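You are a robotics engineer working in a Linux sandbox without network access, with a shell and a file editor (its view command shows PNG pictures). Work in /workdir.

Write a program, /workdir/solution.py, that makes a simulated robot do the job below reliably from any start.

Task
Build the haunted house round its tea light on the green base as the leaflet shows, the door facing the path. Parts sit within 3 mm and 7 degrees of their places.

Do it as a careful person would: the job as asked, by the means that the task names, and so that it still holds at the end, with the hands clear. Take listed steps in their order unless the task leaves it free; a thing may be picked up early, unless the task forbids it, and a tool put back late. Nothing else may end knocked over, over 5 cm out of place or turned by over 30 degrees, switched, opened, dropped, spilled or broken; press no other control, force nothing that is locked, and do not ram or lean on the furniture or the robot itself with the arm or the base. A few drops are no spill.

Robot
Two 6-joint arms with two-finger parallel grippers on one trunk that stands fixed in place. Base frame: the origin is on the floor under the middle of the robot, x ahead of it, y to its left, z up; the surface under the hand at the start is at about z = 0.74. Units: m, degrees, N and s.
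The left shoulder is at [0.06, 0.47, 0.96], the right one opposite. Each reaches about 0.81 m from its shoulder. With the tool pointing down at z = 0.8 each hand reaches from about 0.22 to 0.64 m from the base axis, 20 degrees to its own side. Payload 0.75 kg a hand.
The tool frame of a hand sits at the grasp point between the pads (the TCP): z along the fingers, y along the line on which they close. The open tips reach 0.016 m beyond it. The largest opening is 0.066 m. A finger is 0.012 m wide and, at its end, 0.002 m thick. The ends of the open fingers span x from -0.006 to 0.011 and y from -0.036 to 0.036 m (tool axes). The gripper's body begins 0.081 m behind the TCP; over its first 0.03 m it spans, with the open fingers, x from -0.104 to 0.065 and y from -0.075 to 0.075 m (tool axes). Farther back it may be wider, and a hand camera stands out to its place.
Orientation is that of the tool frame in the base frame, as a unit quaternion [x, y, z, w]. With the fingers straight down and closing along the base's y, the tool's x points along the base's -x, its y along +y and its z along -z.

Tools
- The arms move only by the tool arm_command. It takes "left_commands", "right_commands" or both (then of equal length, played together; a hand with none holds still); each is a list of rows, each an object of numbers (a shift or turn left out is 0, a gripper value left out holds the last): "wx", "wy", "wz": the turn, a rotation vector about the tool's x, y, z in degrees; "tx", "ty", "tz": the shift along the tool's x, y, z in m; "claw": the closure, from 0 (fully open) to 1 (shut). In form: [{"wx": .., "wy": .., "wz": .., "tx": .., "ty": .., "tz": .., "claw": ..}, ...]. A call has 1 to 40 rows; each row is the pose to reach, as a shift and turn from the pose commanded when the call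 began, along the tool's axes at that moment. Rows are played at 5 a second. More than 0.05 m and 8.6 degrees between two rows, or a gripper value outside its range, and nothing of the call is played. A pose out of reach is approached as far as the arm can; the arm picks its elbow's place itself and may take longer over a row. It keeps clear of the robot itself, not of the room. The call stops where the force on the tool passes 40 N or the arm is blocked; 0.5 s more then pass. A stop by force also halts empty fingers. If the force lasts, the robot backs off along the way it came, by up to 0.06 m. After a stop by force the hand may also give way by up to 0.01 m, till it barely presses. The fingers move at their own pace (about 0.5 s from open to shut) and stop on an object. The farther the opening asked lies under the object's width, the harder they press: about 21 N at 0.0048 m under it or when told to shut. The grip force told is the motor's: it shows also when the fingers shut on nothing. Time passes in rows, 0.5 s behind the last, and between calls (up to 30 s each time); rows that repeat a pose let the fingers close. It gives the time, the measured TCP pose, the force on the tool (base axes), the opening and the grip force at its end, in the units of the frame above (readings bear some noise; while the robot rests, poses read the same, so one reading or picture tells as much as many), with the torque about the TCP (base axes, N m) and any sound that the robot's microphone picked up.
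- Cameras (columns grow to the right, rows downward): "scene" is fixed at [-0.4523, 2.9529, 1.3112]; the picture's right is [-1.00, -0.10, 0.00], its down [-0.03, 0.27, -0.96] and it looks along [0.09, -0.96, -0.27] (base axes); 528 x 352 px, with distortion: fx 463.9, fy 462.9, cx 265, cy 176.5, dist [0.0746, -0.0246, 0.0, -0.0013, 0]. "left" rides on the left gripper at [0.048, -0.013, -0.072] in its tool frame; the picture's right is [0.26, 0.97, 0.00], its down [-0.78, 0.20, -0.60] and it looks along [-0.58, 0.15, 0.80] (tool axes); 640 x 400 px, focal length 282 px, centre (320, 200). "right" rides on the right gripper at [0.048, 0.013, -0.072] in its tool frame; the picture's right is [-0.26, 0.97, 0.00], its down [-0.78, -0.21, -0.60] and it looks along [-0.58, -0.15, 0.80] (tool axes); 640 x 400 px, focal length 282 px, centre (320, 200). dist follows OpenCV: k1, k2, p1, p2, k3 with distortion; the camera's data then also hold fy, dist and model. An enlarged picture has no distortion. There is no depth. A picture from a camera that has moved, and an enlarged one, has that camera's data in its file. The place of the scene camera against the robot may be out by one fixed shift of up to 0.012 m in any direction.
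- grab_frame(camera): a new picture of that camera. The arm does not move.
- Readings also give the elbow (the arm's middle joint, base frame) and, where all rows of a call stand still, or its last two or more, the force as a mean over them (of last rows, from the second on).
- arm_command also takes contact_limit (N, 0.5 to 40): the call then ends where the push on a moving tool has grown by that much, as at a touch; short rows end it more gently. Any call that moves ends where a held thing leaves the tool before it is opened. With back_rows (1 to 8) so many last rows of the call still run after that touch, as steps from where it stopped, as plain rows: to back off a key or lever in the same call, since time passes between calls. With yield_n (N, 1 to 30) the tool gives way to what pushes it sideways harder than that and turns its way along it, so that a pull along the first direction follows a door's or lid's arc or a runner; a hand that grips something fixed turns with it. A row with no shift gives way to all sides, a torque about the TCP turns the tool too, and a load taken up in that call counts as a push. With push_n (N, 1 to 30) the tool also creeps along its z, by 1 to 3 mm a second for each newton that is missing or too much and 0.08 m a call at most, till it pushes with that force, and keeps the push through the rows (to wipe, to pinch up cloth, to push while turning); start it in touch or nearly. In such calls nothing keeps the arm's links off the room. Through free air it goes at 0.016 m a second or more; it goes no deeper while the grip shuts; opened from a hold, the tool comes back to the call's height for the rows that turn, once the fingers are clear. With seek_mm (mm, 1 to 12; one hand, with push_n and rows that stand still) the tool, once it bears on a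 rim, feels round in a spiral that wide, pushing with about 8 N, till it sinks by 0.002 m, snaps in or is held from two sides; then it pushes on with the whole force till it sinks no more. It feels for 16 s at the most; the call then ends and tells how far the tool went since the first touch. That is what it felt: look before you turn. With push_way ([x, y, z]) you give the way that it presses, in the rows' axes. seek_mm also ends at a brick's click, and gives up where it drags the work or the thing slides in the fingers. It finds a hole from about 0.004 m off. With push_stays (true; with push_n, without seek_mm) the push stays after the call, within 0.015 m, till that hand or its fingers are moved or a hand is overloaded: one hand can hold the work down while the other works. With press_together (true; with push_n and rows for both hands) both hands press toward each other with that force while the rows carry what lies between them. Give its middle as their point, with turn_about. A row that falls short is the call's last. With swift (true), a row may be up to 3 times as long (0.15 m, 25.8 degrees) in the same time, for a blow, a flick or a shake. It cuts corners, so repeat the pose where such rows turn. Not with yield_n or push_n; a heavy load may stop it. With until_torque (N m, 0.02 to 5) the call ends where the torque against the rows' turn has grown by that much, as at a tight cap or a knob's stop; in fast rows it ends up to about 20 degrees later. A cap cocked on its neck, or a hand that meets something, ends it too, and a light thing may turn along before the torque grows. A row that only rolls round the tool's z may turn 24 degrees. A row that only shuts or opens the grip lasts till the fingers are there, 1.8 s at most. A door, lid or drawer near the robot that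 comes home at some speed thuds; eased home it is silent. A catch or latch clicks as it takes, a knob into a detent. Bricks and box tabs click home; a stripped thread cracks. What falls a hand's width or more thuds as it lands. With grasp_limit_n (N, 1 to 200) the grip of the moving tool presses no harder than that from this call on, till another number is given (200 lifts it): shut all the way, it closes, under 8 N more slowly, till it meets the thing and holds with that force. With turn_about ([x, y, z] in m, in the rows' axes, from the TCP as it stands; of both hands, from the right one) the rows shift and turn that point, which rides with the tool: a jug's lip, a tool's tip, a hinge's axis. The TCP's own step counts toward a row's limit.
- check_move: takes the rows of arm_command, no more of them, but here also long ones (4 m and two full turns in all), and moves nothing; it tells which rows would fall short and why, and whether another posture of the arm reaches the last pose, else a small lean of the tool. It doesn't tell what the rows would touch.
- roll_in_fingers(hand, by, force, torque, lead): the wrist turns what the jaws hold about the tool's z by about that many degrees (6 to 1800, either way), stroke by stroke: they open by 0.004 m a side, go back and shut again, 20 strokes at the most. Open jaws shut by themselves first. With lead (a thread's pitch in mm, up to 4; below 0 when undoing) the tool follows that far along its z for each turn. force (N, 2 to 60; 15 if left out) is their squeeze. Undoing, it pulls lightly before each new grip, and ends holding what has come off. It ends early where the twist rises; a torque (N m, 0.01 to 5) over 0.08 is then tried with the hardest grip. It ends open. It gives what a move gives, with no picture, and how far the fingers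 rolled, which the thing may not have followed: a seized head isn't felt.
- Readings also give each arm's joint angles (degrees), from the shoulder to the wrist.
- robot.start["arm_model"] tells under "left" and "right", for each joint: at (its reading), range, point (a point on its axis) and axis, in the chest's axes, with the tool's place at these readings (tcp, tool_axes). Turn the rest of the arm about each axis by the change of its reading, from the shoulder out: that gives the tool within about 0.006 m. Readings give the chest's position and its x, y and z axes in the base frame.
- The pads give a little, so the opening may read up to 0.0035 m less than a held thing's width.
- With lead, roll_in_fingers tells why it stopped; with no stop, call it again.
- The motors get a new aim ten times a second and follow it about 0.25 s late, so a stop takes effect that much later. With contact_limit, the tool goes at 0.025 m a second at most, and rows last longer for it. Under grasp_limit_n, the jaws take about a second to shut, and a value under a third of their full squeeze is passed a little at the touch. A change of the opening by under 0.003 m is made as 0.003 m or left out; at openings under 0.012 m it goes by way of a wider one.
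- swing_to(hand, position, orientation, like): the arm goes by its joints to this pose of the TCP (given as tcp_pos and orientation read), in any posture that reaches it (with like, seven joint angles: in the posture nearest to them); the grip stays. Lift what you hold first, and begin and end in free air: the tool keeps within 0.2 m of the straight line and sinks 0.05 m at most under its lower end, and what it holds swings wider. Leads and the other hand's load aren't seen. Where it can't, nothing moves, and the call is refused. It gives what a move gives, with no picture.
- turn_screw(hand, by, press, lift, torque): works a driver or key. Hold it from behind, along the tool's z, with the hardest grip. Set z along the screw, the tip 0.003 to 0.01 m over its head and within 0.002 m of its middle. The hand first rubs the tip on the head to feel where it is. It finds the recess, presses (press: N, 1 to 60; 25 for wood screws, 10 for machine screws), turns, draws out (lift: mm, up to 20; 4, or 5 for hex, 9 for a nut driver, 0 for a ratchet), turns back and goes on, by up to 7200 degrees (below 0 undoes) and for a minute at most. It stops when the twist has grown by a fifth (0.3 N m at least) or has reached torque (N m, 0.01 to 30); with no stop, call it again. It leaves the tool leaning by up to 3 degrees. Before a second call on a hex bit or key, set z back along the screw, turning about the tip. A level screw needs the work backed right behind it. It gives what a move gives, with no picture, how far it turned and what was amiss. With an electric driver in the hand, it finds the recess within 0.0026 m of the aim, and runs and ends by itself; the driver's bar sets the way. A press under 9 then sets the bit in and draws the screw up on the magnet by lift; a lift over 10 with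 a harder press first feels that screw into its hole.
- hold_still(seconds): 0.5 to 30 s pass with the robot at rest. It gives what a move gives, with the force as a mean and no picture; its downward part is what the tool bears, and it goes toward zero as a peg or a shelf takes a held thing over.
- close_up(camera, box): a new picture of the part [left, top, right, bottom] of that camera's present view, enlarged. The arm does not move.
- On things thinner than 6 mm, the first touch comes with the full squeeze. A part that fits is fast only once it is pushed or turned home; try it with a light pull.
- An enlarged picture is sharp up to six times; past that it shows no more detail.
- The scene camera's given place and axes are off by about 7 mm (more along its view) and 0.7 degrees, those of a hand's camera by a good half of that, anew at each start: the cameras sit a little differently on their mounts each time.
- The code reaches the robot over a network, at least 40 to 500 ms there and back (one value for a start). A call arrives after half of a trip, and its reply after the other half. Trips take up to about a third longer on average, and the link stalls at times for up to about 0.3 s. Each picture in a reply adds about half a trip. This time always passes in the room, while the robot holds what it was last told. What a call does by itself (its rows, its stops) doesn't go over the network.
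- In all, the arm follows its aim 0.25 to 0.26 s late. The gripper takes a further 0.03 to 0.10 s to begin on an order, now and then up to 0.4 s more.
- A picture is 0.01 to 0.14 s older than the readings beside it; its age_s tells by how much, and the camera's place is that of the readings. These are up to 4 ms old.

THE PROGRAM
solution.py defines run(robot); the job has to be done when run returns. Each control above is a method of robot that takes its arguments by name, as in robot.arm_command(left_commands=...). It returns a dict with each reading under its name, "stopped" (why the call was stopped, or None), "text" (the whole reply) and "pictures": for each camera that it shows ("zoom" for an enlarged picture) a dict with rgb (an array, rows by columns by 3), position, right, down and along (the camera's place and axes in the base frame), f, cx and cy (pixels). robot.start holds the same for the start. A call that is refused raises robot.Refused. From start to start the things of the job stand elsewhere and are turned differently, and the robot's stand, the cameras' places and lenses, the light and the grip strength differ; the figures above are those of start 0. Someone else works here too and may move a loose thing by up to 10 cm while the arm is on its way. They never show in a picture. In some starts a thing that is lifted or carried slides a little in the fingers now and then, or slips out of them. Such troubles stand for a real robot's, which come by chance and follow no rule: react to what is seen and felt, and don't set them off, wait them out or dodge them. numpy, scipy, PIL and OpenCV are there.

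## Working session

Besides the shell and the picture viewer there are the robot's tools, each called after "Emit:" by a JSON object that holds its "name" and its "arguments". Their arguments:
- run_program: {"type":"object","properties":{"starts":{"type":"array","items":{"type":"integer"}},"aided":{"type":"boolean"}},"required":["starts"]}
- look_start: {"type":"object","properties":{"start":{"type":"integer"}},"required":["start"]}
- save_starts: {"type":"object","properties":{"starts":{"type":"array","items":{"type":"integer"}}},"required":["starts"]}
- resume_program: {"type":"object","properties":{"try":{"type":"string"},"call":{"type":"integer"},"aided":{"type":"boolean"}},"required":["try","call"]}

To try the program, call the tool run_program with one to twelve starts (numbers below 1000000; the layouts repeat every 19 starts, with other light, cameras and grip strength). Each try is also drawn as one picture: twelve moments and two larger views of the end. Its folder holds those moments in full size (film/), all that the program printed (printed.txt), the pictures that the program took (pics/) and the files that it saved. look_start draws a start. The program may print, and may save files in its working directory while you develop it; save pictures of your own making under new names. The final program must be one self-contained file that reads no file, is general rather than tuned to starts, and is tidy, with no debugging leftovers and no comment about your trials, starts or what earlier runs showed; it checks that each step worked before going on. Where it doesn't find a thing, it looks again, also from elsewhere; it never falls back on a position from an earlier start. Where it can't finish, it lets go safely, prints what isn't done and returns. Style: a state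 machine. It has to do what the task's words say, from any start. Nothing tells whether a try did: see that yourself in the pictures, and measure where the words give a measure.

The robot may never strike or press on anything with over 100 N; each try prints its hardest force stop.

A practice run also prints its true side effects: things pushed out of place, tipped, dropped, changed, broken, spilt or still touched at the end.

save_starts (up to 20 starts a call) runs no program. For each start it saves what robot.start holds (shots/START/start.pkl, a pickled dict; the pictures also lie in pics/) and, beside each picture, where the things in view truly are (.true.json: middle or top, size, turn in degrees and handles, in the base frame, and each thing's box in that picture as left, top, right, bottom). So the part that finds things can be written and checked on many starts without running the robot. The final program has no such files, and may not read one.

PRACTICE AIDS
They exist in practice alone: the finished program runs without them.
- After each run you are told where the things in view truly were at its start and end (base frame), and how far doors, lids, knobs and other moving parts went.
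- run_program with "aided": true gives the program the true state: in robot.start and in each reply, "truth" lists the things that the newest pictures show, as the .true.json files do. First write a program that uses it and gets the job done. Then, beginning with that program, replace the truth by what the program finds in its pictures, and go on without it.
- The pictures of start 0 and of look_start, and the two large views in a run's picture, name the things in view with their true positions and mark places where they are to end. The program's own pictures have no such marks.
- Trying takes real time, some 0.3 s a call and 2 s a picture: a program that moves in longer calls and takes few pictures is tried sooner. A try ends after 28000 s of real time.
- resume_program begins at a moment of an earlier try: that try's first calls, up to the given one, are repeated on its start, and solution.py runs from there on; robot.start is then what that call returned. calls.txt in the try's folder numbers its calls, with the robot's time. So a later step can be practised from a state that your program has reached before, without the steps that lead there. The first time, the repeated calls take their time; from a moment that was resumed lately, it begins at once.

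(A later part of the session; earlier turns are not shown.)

```bash
cd /workdir && cat src/j_build.py
```

```text
from i_scout import *
#---
# ---------------------------------------------------------------- the job

class Builder:
    """The state machine: each state does one step, checks it, and returns the next state."""

    PATIENCE = 16                               # setbacks, or moves, borne before the next part sits
    NUDGES = np.array([(0, 0), (0, 0), (1, 0), (-1, 0), (0, 1), (0, -1)]) * 0.9 * MM

    def __init__(self, robot):
        self.refused, self.calibration = robot.Refused, Calibration()
        self.room = Room([Arm(robot, side, self.calibration) for side in SIDES])
        self.planner = Planner(self.room)
        self.scout = Scout(self.room, self.planner)
        self.pictures = []                      # wide ones, not yet searched
        self.chores = None                      # the moves that make the site ready, once planned
        self.move, self.attempts, self.setbacks, self.ending = Move(), 0, 0, False

    def run(self):
        state = self.survey
        while state:
            try:
                state = state()
            except (Trouble, self.refused) as trouble:
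                if state in (self.approach, self.grasp, self.offer, self.take_over):
                    self.planner.shun(self.move)
                state = self.setback(trouble, self.recover)

    def setback(self, reason, state):
        print(f'Setback: {reason}')
        self.setbacks += 1
        if self.setbacks > self.PATIENCE + 4:
            return self.let_go
        return self.give_up if self.setbacks > self.PATIENCE and not self.ending else state

    # ---- getting to know the table

    def survey(self):
        """Takes wide pictures of the whole table."""
        self.calibration.forget()
        self.pictures = []
        for thing in self.room.things:
            thing.lost = thing.parent is None
        for arm in self.room.arms:
            arm.swing(aside(arm))
        for arm in self.room.arms:
            for posture in overviews(arm)[::-1]:
                arm.travel([posture])
                self.pictures.append(self.scout.look(arm))
        return self.find_base

    def find_base(self):
        base = self.room.base
        for pictures in itertools.chain([self.pictures], self.scout.sweep(self.room.cells.mean(0))):
            fits = [self.scout.match(picture, base, at, BASE.rests, 0.06, (20, 4, 20, 4)) for picture in pictures
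                    for at in picture.hints(BASE.shape, BASE.colours, self.room.cells)]
            fit = max(fits, key=lambda fit: fit.worth, default=None)
            if fit and fit.worth > 4:
                base.put(levelled(fit.pose))
                return self.calibrate
        return self.give_up

    def calibrate(self):
        """Finds the arms' errors from views of the base."""
        for picture in self.pictures:
            self.scout.study(self.calibration, picture)
        if not all(self.scout.calibrate(self.calibration, arm) for arm in self.room.arms):
            return self.setback('the views of the base disagree', self.survey)
        for picture in self.pictures:
            chain = self.calibration.chains[picture.side]
            picture.put(chain.tool(picture.q), chain.mount)
        return self.search

    def search(self):
        """Looks for all that is lost."""
        room, lost = self.room, [thing for thing in self.room.things if thing.lost]
        near = next((thing.pose[:3, 3] for thing in lost if thing.place is not None), room.cells.mean(0))
        first, self.pictures, self.scout.refuted = [self.pictures] * bool(self.pictures), [], []
        if self.chores:
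            self.chores = None
        for thing in lost:
            if thing.place is not None:
                self.scout.try_seats(thing)
        for pictures in itertools.chain(first or [[]], self.scout.sweep(near)):
            for thing in lost:
                if thing.lost:
                    self.scout.seek(thing, pictures)
            room.chart(pictures)
            if not any(thing.lost for thing in lost):
                return self.choose
        return self.give_up

    # ---- moving a thing

    def choose(self):
        """Decides what to move next."""
        room, planner = self.room, self.planner
        if any(thing.lost for thing in room.things):
            return self.search
        if room.holder():
            return self.carry
        if not room.steps_left():
            return self.inspect
        fresh = self.chores is None
        if fresh:
            self.chores = planner.arrangement()
        self.move = self.chores[0] if self.chores else planner.next_move(room.steps_left()[0])
        if not self.move and not fresh:
            self.chores = None
            return self.choose
        self.attempts += 1
        return self.approach if self.move and self.attempts <= self.PATIENCE else self.give_up

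    def approach(self):
        """Brings the hand over the thing and looks whether that is still where it was."""
        move, planner = self.move, self.planner
        arm, root, before = move.arm, move.thing.root, move.pick
        planner.go(arm, planner.hover(move))
        planner.watch(move)
        if not self.scout.refit(root, self.scout.look(arm, root.points(), 0.03)):
            root.lose()
            return self.setback(f'the {root.kind.name} is not where it was', self.search)
        moved = untwist(inv(before) @ move.pick)
        if norm(moved[:3]) > 6 * MM or norm(moved[3:]) > 8 * DEG:
            self.chores = None if self.chores else self.chores
            return self.setback(f'the {root.kind.name} has moved', self.choose)
        return self.grasp

    def grasp(self):
        move = self.move
        arm, thing = move.arm, move.thing
        arm.grip(move.opening)
        self.planner.go(arm, arm.chain.joints(drawn(move.pick, 16 * MM)))
        if self.pinch(move):
            return self.drag if thing is self.room.base else self.carry
        if arm.width < 1.5 * MM and self.setbacks > 1:
            thing.lose()
        arm.grip(move.opening)
        raise Trouble(f'the {thing.kind.name} was not gripped well')

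    def pinch(self, move):
        """Closes the hand on the thing and tells whether it holds. The pads centre it and line it up."""
        arm, pad = move.arm, move.pick @ shift(PAD)
        arm.home_in(PAD, pad[:3, 3], min(MM, (move.opening - move.width) / 6))
        if norm(apply(arm.pose, PAD) - pad[:3, 3]) < 4 * MM:
            arm.grip(0)
            if max(move.width - 4 * MM, 1.5 * MM) < arm.width < move.width + 2.5 * MM:
                slip = untwist(inv(arm.pose @ shift(PAD)) @ pad) * [1, 0, 1, 0, 1, 0]
                move.thing.put(arm.pose @ shift(PAD) @ twist(slip) @ inv(move.grip @ shift(PAD)), arm)
                arm.load = move.thing
        return bool(arm.load)

    def drag(self):
        """Slides the base over the table."""
        move = self.move
        move.arm.travel(move.arm.chain.joints(move.way[1:] @ inv(move.thing.place)), 0.009)
        move.arm.relax()
        return self.release

    def carry(self):
        """Brings the held part over its seat, or else over one that this hold allows."""
        planner, arm = self.planner, self.room.holder()
        seats = [seat for seat in self.room.steps_left()[0] if seat.kind is arm.load.kind and not self.ending]
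        meant = [self.move.seat] if self.move.seat and not self.ending else []
        move = planner.onward(arm, meant) or planner.onward(arm, seats)
        if not move and seats:
            self.move = planner.handing_over(arm, seats) or self.move
            if self.move.arm is not arm:
                return self.offer
        move = move or planner.onward(arm, planner.stops(arm.load))
        if not move:
            raise Trouble(f'there is no place for the {arm.load.kind.name}')
        move.thing.place, move.turn, self.move = move.thing.place @ move.turn, np.eye(4), move
        planner.go(arm, arm.chain.joints(raised(move.seat.pose @ move.grip, move.seat.entry + 0.03)))
        planner.watch(move)
        return self.aim

    def offer(self):
        """Holds the part out to the other hand, which comes up and looks at it."""
        move, giver = self.move, self.room.holder()
        self.planner.go(giver, move.offer)
        move.arm.grip(move.opening)
        self.planner.go(move.arm, move.arm.chain.joints(backed(move.pick)))
        self.scout.sight(giver, None)
        apart = untwist(inv(backed(move.pick)) @ move.arm.pose)
        if norm(apart[:3]) > 0.015 or norm(apart[3:]) > 12 * DEG:
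            return self.setback(f'the {move.thing.kind.name} has turned in the hand', self.carry)
        return self.take_over

    def take_over(self):
        """The other hand grips the part, and the first lets go and draws back."""
        move, giver = self.move, self.room.holder()
        try:
            move.arm.glide(move.pick)
            if not self.pinch(move):
                raise Trouble(f'the {move.thing.kind.name} was not taken over')
        finally:
            empty = giver if move.arm.load else move.arm
            empty.load = None
            empty.grip(min(giver.opening + self.planner.LOOSE, WIDEST) if empty is giver else move.opening)
            empty.glide(backed(empty.pose))
        giver.grip(WIDEST)
        self.attempts += 1
        return self.carry if self.attempts <= self.PATIENCE else self.give_up

    def aim(self):
        """Measures the part against its seat."""
        move, used = self.move, []
        for _ in range(3):
            part_seen, seat_seen = self.scout.sight(move.arm, move.seat.support)
            if part_seen and seat_seen:
                return self.insert if self.planner.onward(move.arm, [move.seat]) else self.carry
            used.append(self.room.other(move.arm).view().eye)
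            self.planner.watch(move, used)
        if seat_seen:
            return self.insert
        move.seat.support.root.lose()
        return self.setback(f'the {move.seat.support.kind.name} is not where it was', self.search)

    def insert(self):
        """Lowers the part into its seat and feels whether it goes all the way."""
        arm, thing, seat = self.move.arm, self.move.thing, self.move.seat
        tip, goal = thing.place[:3, 3], seat.pose[:3, 3] + np.r_[self.NUDGES[self.setbacks % len(self.NUDGES)], 0]
        arm.travel(arm.chain.joints(raised(seat.pose @ inv(thing.place), seat.entry + np.array([24, 14]) * MM)), 0.008)
        if arm.lower(tip, goal, seat.entry) < np.clip(seat.entry - 3 * MM, 2 * MM, 7 * MM):
            return self.release
        self.planner.rise(arm, 0.02)
        return self.setback(f'the {thing.kind.name} did not go in', self.carry)

    def release(self):
        move = self.move
        arm, thing = move.arm, move.thing
        if thing is self.room.base:
            thing.put(levelled(thing.pose))
        else:
            thing.settle(move.seat)
        arm.load = None
        arm.grip(move.opening)
        self.planner.rise(arm, 0.02)
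        arm.grip(WIDEST)
        if self.chores and thing is self.chores[0].thing:
            self.chores.pop(0)
        return self.give_up if self.ending else self.check

    def check(self):
        """Looks whether the thing has stayed where it was put."""
        scout, arm, thing = self.scout, self.move.arm, self.move.thing
        if not thing.parent:
            if not scout.refit(thing, scout.look(arm, thing.points(), 0.03)):
                thing.lose()
            return self.choose
        points = np.r_[thing.points(), thing.parent.points()]
        pictures = [scout.look(arm), scout.look(self.room.other(arm), points, 0.012)]
        if not scout.verify(thing, pictures):
            return self.setback(f'the {thing.kind.name} does not sit well', self.choose)
        if thing not in self.room.spare(thing.kind):
            self.setbacks, self.attempts, self.planner.shunned = 0, 0, []
        return self.choose

    # ---- the end, and trouble

    def inspect(self):
        """Looks the whole house over from two sides."""
        room, scout = self.room, self.scout
        house, pictures = room.stack(room.base), []
        points = np.vstack([thing.points(8) for thing in house])
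        for _ in range(2):
            pictures.append(scout.close_look(points, house, [picture.eye for picture in pictures]))
        for part, (seen, _, sits) in zip(house[1:], scout.gauge(house[1:], pictures)):
            doubtful = part.kind in (CHIMNEY, BAT, TREE, STONE) and not (seen and sits)
            if doubtful and not scout.verify(part, [scout.close_look(part.points(), [part])]):
                return self.setback(f'the {part.kind.name} has shifted', self.choose)
        return self.park

    def recover(self):
        """Frees the arms after a move that went wrong."""
        for arm in self.room.arms:
            if arm.load and (arm.load is self.room.base or not arm.holds()):
                arm.load.lose()
                arm.load, opening = None, arm.opening + self.planner.TIGHT
                arm.grip(min(opening, WIDEST))
            self.planner.rise(arm, 0.02)
            if not arm.load:
                arm.grip(WIDEST)
        if self.chores:
            self.chores = None
        if self.ending:
            return self.give_up
        return self.choose if self.calibration.views else self.survey

    def give_up(self):
        """Sets down what a hand still holds."""
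        self.ending = True
        return self.carry if self.room.holder() else self.park

    def let_go(self):
        """The last resort: lowers what is still held till something bears it, and opens the hand."""
        arm = self.room.holder()
        if arm:
            with contextlib.suppress(Trouble, self.refused):
                corners = apply(arm.load.pose, arm.load.shape.corners)
                lowest = corners[corners[:, 2].argmin()]
                arm.lower(apply(inv(arm.pose), lowest), np.r_[lowest[:2], TABLE], np.inf)
                arm.load = None
                arm.grip(WIDEST)
                arm.glide(backed(arm.pose))
        return self.report

    def park(self):
        self.ending = True
        for arm in self.room.arms:
            self.planner.go(arm, aside(arm))
        return self.report

    def report(self):
        missing = [seat.kind.name for step in self.room.steps_left() for seat in step]
        print('Not done: ' + ', '.join(missing) + '.' if missing else 'The house is built.')


def run(robot):
    Builder(robot).run()
```

```bash
cd /workdir && cat src/i_scout.py src/g_room.py
```

```text
from h_plan import *
#---
# ---------------------------------------------------------------- finding things

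class Scout:
    """Finds the things and keeps the room's knowledge of them true."""

    SURE = 5.5                                  # the worth of a fit that needs no closer look

    def __init__(self, room, planner):
        self.room, self.planner = room, planner
        self.refuted = []

    def look(self, arm, points=None, border=0.0):
        return arm.picture(points, border).among([self.room.other(arm), self.room.deck])

    def fit(self, things, pictures, covs, doubt):
        """Fits these things together, each with what it bears."""
        room, fits = self.room, []
        for thing, cov in zip(things, covs):
            others = room.solids(room.stack(thing, things))
            fits.append(Fit([picture.among(others) for picture in pictures], room.whole(thing, things)[0], thing.pose, cov))
        return fit_edges(fits, doubt)

    def refit(self, thing, picture):
        """Corrects the pose of a thing that stands about where it is thought to; tells if it does."""
        fit, = self.fit([thing], [picture], [level_spread(thing.pose, 4, 4, 0.7, 0.4)], 3 * MM)
        if not fit.good:
            poses = shift(thing.pose[:3, 3]) @ frame(rz(np.radians(np.arange(-45, 46, 7.5))) @ thing.pose[:3, :3])
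            fit = find(fit.pictures[0], fit.shape, self.room.whole(thing)[1], poses, 0.02, (10, 10, 0.7, 0.4))
        if fit.good:
            thing.put(fit.pose)
        return fit.good

    # ---- lost things

    def match(self, picture, thing, at, rests, window, doubts=(30, 10, 1, 0.5)):
        """The best fit of a thing that lies near this point in one of these ways."""
        kind, (shape, colours) = thing.kind, self.room.whole(thing)
        yaws = np.radians(np.arange(-120, -59, 10) if kind is LEAFLET else np.arange(0, 360, 12))
        poses = [frame(rz(yaw), at) @ rest for rest in rests
                 for yaw in yaws[:len(yaws) if lean_of(rest) > DEG else len(yaws) // len(kind.turns) + 1]]
        return find(picture, shape, colours, poses, window, doubts)

    def refutals(self, thing, pose):
        """The eye points from which the thing has been looked for there in vain."""
        return [eye for kind, at, eye in self.refuted if kind is thing.kind and norm(at - apply(pose, kind.shape.middle)) < 0.03]

    def candidates(self, thing, pictures):
        """Fits of a lost thing in wide pictures; the best, and the nearest to where it was, come first."""
        room, (shape, colours), found = self.room, self.room.whole(thing), []
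        views, places = [picture.among(room.solids()) for picture in pictures], room.places()
        solids = [other for other in room.solids() if other.kind not in PLATES or other.kind.colours[0] in colours]
        fits = [self.match(view, thing, at, thing.kind.rests, 0.5 * shape.radius)
                for picture, view in zip(pictures, views) for at in picture.among(solids).hints(shape, colours, places)]

        def rank(fit):
            return (0 if thing.place is None else 10 * norm((fit.pose - thing.pose)[:2, 3])) - fit.worth

        for fit in sorted(fits, key=rank):
            new = all(norm(apply(other.pose, shape.middle) - apply(fit.pose, shape.middle)) > 0.015 for other in found)
            if len(found) < 5 and new and len(self.refutals(thing, fit.pose)) < 2:
                views.sort(key=lambda view: view is not fit.pictures[0])
                found += fit_edges([Fit(list(views), shape, fit.pose, level_spread(fit.pose, 5, 5, 1, 0.5))], 3 * MM)
        return sorted(found, key=rank)

    def close_look(self, points, without, used=()):
        """An enlarged picture of these points by the arm that is best placed for it."""
        options = [(*self.planner.lookout(arm, points, (0.22, 0.32, 0.42), without, None, used), arm)
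                   for arm in self.room.arms if not arm.load]
        _, posture, arm = max(options, key=lambda option: option[0])
        if posture is not None:
            self.planner.go(arm, posture)
        return self.look(arm, points, 0.025)

    def confirm(self, thing, pose):
        """Looks closely whether a lost thing lies near this pose, and how."""
        room, kind, (shape, colours) = self.room, thing.kind, self.room.whole(thing)
        middle, used = apply(pose, kind.shape.middle), self.refutals(thing, pose)
        points, ground = Thing(kind, pose).points(), np.r_[middle[:2], apply(pose, shape.corners)[:, 2].min()]
        views = [self.close_look(points, [], used).among(room.solids())]
        fits = [self.match(views[0], thing, ground, [rest], 0.03) for rest in kind.rests]
        fit = max(fits, key=lambda fit: fit.worth + 0.3 * (fit is fits[0]))
        if fit.share < 0.8 and max(fit.tint(colours) for fit in fits) > 0.3:
            views.append(self.close_look(points, [], used + [views[0].eye]).among(room.solids()))
            lying = [fit_edges([Fit(views, shape, fit.pose, level_spread(fit.pose, 5, 5, 1, 0.5))], 3 * MM)[0] for fit in fits]
            leaning = tumble(views, shape, colours, pose) if len(kind.rests) > 1 else []
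            leaning = [fit for fit in leaning if apply(fit.pose, shape.corners)[:, 2].min() > TABLE - 3 * MM]
            fit = max(lying + leaning, key=lambda fit: fit.worth + 0.4 * (fit in lying) - 9 * (fit.tint(colours) < 0.4))
        if fit.good and fit.worth > 1.5 and fit.tint(colours) >= 0.4:
            thing.put(fit.pose)
        else:
            self.refuted.append((kind, middle, views[0].eye))

    def try_seats(self, thing):
        """Looks whether a lost part sits in an empty seat near which it was last, or lies on that."""
        room, last = self.room, thing.pose
        for seat in room.empty(room.slots) + sum(room.steps_left()[:1], []):
            near = norm((seat.pose - last)[:2, 3]) < 0.025
            if thing.lost and near and seat.kind is thing.kind and not seat.support.root.lost:
                thing.settle(seat)
                (seen, _, sits), = self.gauge([thing], [self.close_look(thing.points(), [thing])])
                if not (seen and sits):
                    thing.lose()
                    self.confirm(thing, raised(seat.pose, min(seat.entry, 10 * MM)))

    def seek(self, thing, pictures):
        """Looks for a lost thing in these pictures, and then closely at what resembles it."""
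        for fit in self.candidates(thing, pictures)[:2]:
            if thing.lost and fit.worth > self.SURE:
                thing.put(fit.pose)
            elif thing.lost and fit.worth > -2 and fit.tint(self.room.whole(thing)[1]) > 0.3:
                self.confirm(thing, fit.pose)

    def sweep(self, near):
        """Yields wide pictures from ever new places: first round this point, then all over the table."""
        arms, used = [arm for arm in self.room.arms if not arm.load], []
        yield [self.look(arm) for arm in arms]
        for point in [near] * 2 + list(level(grid((0.35, 0.58), (0, -0.3, 0.3)), TABLE)) + [near] * 2:
            patch, pictures = level(circle(0.07, *point[:2], 12), TABLE + 0.016), []
            for arm in arms:
                merit, posture = self.planner.lookout(arm, patch, (0.22, 0.3, 0.4), used=used)
                if merit > 0:
                    self.planner.go(arm, posture)
                    pictures.append(self.look(arm))
                    used = used[-5:] + [pictures[-1].eye]
            yield pictures

    # ---- calibration

    def study(self, calibration, picture):
        """Adds the base as this picture shows it to the calibration; tells whether it agrees."""
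        base = self.room.base
        poses = base.pose @ frame(rz(np.radians([0, -4, 4, -8, 8])))
        fit = find(picture, BASE.shape, BASE.colours, poses, 0.04, (20, 4, 20, 4))
        agrees = fit.share > 0.78 and fit.count > 100 and calibration.add(picture, fit)
        if agrees:
            base.put(calibration.base)
        return agrees

    def calibrate(self, calibration, arm):
        """Views the base from the postures that tell the most about the arm's errors."""
        room, used, wanted = self.room, [], 5
        while wanted and len(used) < 9:
            corners = apply(room.base.pose, BASE.shape.corners)
            postures = arm.chain.lookouts(corners.mean(0), (0.27, 0.33, 0.4, 0.48), (40, 52, 64, 78))
            postures = [q for q in postures[room.clearance(arm, postures) > 0.05]
                        if not DECK.shape.hides(arm.view(q).eye, corners, 5 * MM).any()]
            posture = max(postures, key=lambda q: calibration.worth(arm.side, q) - 0.5 * np.abs(q - arm.q).max()
                          - 9 * any(np.abs(q - other).max() < 25 * DEG for other in used))
            used.append(posture)
            self.planner.go(arm, posture)
            wanted -= self.study(calibration, self.look(arm, corners, 0.03))
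        self.planner.go(arm, aside(arm))
        return wanted == 0

    # ---- parts in the hand and in the house

    def sight(self, arm, support):
        """Measures what the arm holds, together with a support if given; tells whether each was seen."""
        thing = arm.load
        things = [thing] + [support] * bool(support)
        points = np.vstack([each.points() for each in things])
        pictures = [self.look(arm), self.look(self.room.other(arm), points, 0.012)]
        pad = adjoint(inv(thing.place) @ shift(PAD))
        covs = [pad @ spread((3, 1, 3), (2, 5, 2)) @ pad.T] + [level_spread(each.pose, 3, 2, 0.7, 0.4) for each in things[1:]]
        fits = self.fit(things, pictures, covs, 2.5 * MM)
        if fits[0].share < 0.75:
            thing.put(self.slid(fits[0], arm.pose @ shift(PAD), covs[0]).pose, arm)
        if support and not fits[1].good:
            self.refit(support.root, pictures[1])
        if min(fit.share for fit in fits) < 0.75:
            fits = self.fit(things, pictures, covs, 2 * MM)
        for each, fit in zip(things, fits):
            if fit.good:
                each.correct(fit.pose)
        return fits[0].good, fits[-1].good or not support

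    def slid(self, fit, pad, cov):
        """The best fit of a held part that may have slid and turned between the pads."""
        best = fit
        for x, z, turn in grid((0, -4 * MM, 4 * MM), (0, 4 * MM, 9 * MM), np.radians([0, -9, 9, -20, 20])):
            pose = pad @ frame(ry(turn), (x, 0, z)) @ inv(pad) @ fit.expected
            if best.share < 0.8:
                best = max(best, *fit_edges([Fit(fit.pictures, fit.shape, pose, cov)], 3 * MM), key=lambda fit: fit.worth)
        return best

    def gauge(self, parts, pictures):
        """For each of these seated parts: whether it is seen, its pose, and whether it sits well."""
        supports = list(dict.fromkeys(part.parent for part in parts))
        for support in supports:
            fit, = self.fit([support], pictures, [level_spread(support.pose, 3, 2, 0.7, 0.4)], 4 * MM)
            if fit.good:
                support.correct(fit.pose)
            else:
                self.refit(support.root, pictures[-1])
        things = list(dict.fromkeys(supports + parts))
        covs = [spread(3, 3) if thing in parts else level_spread(thing.pose, 3, 2, 0.7, 0.4) for thing in things]
        fits = dict(zip(things, self.fit(things, pictures, covs, 2.5 * MM)))
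        found = []
        for part in parts:
            fit, below = fits[part], fits[part.parent]
            middle = shift(part.shape.middle)
            off = untwist(inv((below if below.good else part.parent).pose @ part.seat.spot @ middle) @ fit.pose @ middle)
            found.append((fit.good, fit.pose, norm(off[:3]) < 2.5 * MM and norm(off[3:]) < 6 * DEG))
        return found

    def verify(self, part, pictures):
        """Whether a part sits well, by these pictures and more if need be; if not, notes what has become of it."""
        points = np.r_[part.points(), part.parent.points()]
        for more in (2, 1, 0):
            (seen, pose, sits), = self.gauge([part], pictures)
            if seen and sits:
                return True
            if more:
                pictures = pictures + [self.close_look(points, [part], [picture.eye for picture in pictures])]
        if seen:
            part.put(pose)
        else:
            part.lose()
        return False
from f_arm import *
#---
# ---------------------------------------------------------------- the room

Body = collections.namedtuple('Body', 'shape pose berth')


class Thing:
    """A thing at a place on its parent: a holder, a part of the house, an arm, or else the room."""

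    def __init__(self, kind, place=None, parent=None):
        self.kind, self.shape, self.place, self.parent = kind, kind.shape, place, parent
        self.berth = {LEAFLET: 8 * MM, DECK: 4 * MM}.get(kind, 0)
        self.lost = place is None
        self.seat = None

    @property
    def pose(self):
        return self.parent.pose @ self.place if self.parent else self.place

    @property
    def root(self):
        """The thing at the bottom of its stack."""
        return self.parent.root if isinstance(self.parent, Thing) else self

    def under(self, other):
        """Whether this is the other thing or bears it."""
        return other is self or isinstance(other.parent, Thing) and self.under(other.parent)

    def put(self, pose, parent=None):
        self.parent, self.seat, self.lost = parent, None, False
        self.correct(pose)

    def correct(self, pose):
        self.place = inv(self.parent.pose) @ pose if self.parent else pose

    def settle(self, seat):
        self.place, self.parent, self.seat, self.lost = seat.spot, seat.support, seat, False
        return self

    def lose(self):
        self.put(self.pose)
        self.lost = True

    def points(self, most=40):
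        balls = self.kind.balls
        return apply(self.pose, balls[np.linspace(0, len(balls) - 1, most).astype(int), :3])


class Seat:
    """Where a part is to go: a spot on a support, or on the table if that is None."""

    def __init__(self, kind, support, spot, entry=0.0):
        self.kind, self.support, self.spot, self.entry = kind, support, spot, entry

    @property
    def pose(self):
        return self.support.pose @ self.spot if self.support else self.spot


class Room:
    """What is known of the things, the arms and the table."""

    CELL = 5 * MM
    AXES = np.arange(0.15, 0.85, CELL), np.arange(-0.62, 0.62, CELL)

    def __init__(self, arms):
        self.arms = arms
        self.things = [Thing(kind) for kind in (BASE, LEAFLET, WALL_RACK, POST_RACK, STOREY, ROOF, LIGHT, CHIMNEY, CHIMNEY)]
        self.base, self.leaflet, self.deck = *self.things[:2], Thing(DECK, np.eye(4))
        self.slots = [Seat(kind, rack, place, 10 * MM) for rack in self.things for kind, place in RACKED.get(rack.kind, [])]
        self.things += [Thing(slot.kind).settle(slot) for slot in self.slots]
        self.steps = [[Seat(kind, self.every(support)[0], place, kind.entry) for kind, support, place in step]
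                      for step in STEPS]
        self.cells = level(grid(*self.AXES), TABLE)
        self.bare = np.zeros([len(axis) for axis in self.AXES], bool)
        self.clutter = np.full(self.bare.shape, 0.025)          # how high unknown things may stand

    def every(self, kind):
        return [thing for thing in self.things if thing.kind is kind]

    def empty(self, seats):
        return [seat for seat in seats if all(thing.seat is not seat for thing in self.things)]

    def steps_left(self):
        return [self.empty(step) for step in self.steps if self.empty(step)]

    def spare(self, kind):
        """The things of this kind that aren't yet part of the house."""
        return [thing for thing in self.every(kind) if not any(thing.seat in step for step in self.steps)]

    @contextlib.contextmanager
    def supposing(self):
        """Whatever is done to the things within is forgotten afterwards."""
        states = [dict(vars(thing)) for thing in self.things]
        yield
        for thing, state in zip(self.things, states):
            vars(thing).update(state)

    def other(self, arm):
        return self.arms[arm is self.arms[0]]

    def holder(self):
        return next((arm for arm in self.arms if arm.load), None)

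    def solids(self, without=()):
        return [thing for thing in self.things + [self.deck] if not thing.root.lost and thing not in without]

    def stack(self, bottom, without=()):
        """A thing and all that it bears, but for the stacks of these others."""
        return [thing for thing in self.things if bottom.under(thing) and not thing.lost or thing is bottom
                if not any(other is not bottom and bottom.under(other) and other.under(thing) for other in without)]

    def whole(self, bottom, without=()):
        """The shape and the colours of such a stack."""
        shape, stack = Shape(), self.stack(bottom, without)
        for thing in stack:
            local = np.eye(4)
            step = thing
            while step is not bottom:
                local, step = step.place @ local, step.parent
            shape.join(thing.shape, local)
        return shape, sorted({colour for thing in stack for colour in thing.kind.colours})

    def gaps(self, points, radii, bodies, table=True, enough=0.055):
        """The least gap, up to `enough`, between each set of balls and these bodies, or the table
        with what may be on it."""
        gap, squares = np.full(points.shape[:-1], enough), np.einsum('...k,...k', points, points)
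        if table:
            gap = np.minimum(gap, points[..., 2] - TABLE - (radii > 0.01) * self.read(self.clutter, points) - radii)
        for body in bodies:
            shape, pose, reach = body.shape, body.pose, radii + body.berth
            middle = apply(pose, shape.middle)
            near = squares - points @ (2 * middle) < (shape.radius + reach + enough) ** 2 - middle @ middle
            if near.any():
                reach = np.broadcast_to(reach, near.shape)[near]
                gap[near] = np.minimum(gap[near], shape.clearance(apply(inv(pose), points[near]), reach + enough) - reach)
        return gap.min(-1)

    def clearance(self, arm, postures):
        """How clear the arm is of all else; it keeps high and near while things are unknown."""
        points, radii = arm.chain.body(postures, arm.balls())
        gap = self.gaps(points, radii, self.solids([arm.load]) + [self.other(arm)])
        if any(thing.lost for thing in self.things):
            gap = np.minimum(gap, (points[..., 2] - radii).min(-1) - TABLE - 0.09)
        if self.leaflet.lost:
            gap = np.minimum(gap, 0.6 - (points[..., 0] + radii).max(-1))
        return gap

    def places(self):
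        """Points all over the table and the plates on it, as far as an arm reaches."""
        reached = cdist(self.cells[:, :2], [at[:2] for at in SHOULDER.values()]).min(1) < 0.78
        places = self.cells[reached & ((self.cells[:, :2] > WORKTOP[0] - 0.02) & (self.cells[:, :2] < WORKTOP[1])).all(1)]
        for plate in self.solids():
            if plate.kind in PLATES:
                places[plate.shape.clearance(apply(inv(plate.pose), places + 5 * MM * UP)) < 0, 2] += 14 * MM
        return places

    def chart(self, pictures):
        """Notes where these pictures show the table bare, or a known thing on it."""
        for picture in pictures:
            seen = picture.among([self.leaflet] * (not self.leaflet.lost)).sees(self.cells)
            self.bare.ravel()[seen] |= picture.shows(['table'], picture.project(self.cells[seen]))
        self.bare |= self.distances(self.solids([self.leaflet, self.deck])) < 0.02
        self.clutter = np.where(self.leeway([]) < 0.025, 0.025, 0.002)

    def distances(self, things):
        """A map of how far the cells of the table are from these things."""
        covered = np.zeros(self.bare.shape, np.uint8)
        for thing in things:
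            cv2.fillConvexPoly(covered, cv2.convexHull(self.cell_of(apply(thing.pose, thing.shape.corners))[:, ::-1]), 1)
        return cv2.distanceTransform(1 - covered, cv2.DIST_L2, 5) * self.CELL

    def leeway(self, things):
        """The same, but also from all that isn't bare table."""
        bare = cv2.morphologyEx(self.bare.astype(np.uint8), cv2.MORPH_CLOSE, np.ones((5, 5)))
        bare[[0, -1]] = bare[:, [0, -1]] = 0
        return np.minimum(cv2.distanceTransform(bare, cv2.DIST_L2, 5) * self.CELL, self.distances(things))

    def cell_of(self, points):
        cells = (points[..., :2] - [axis[0] for axis in self.AXES]) / self.CELL
        return np.clip(cells.round(), 0, np.subtract(self.bare.shape, 1)).astype(np.int32)

    def read(self, chart, points):
        cells = self.cell_of(points)
        return chart[cells[..., 0], cells[..., 1]]
```

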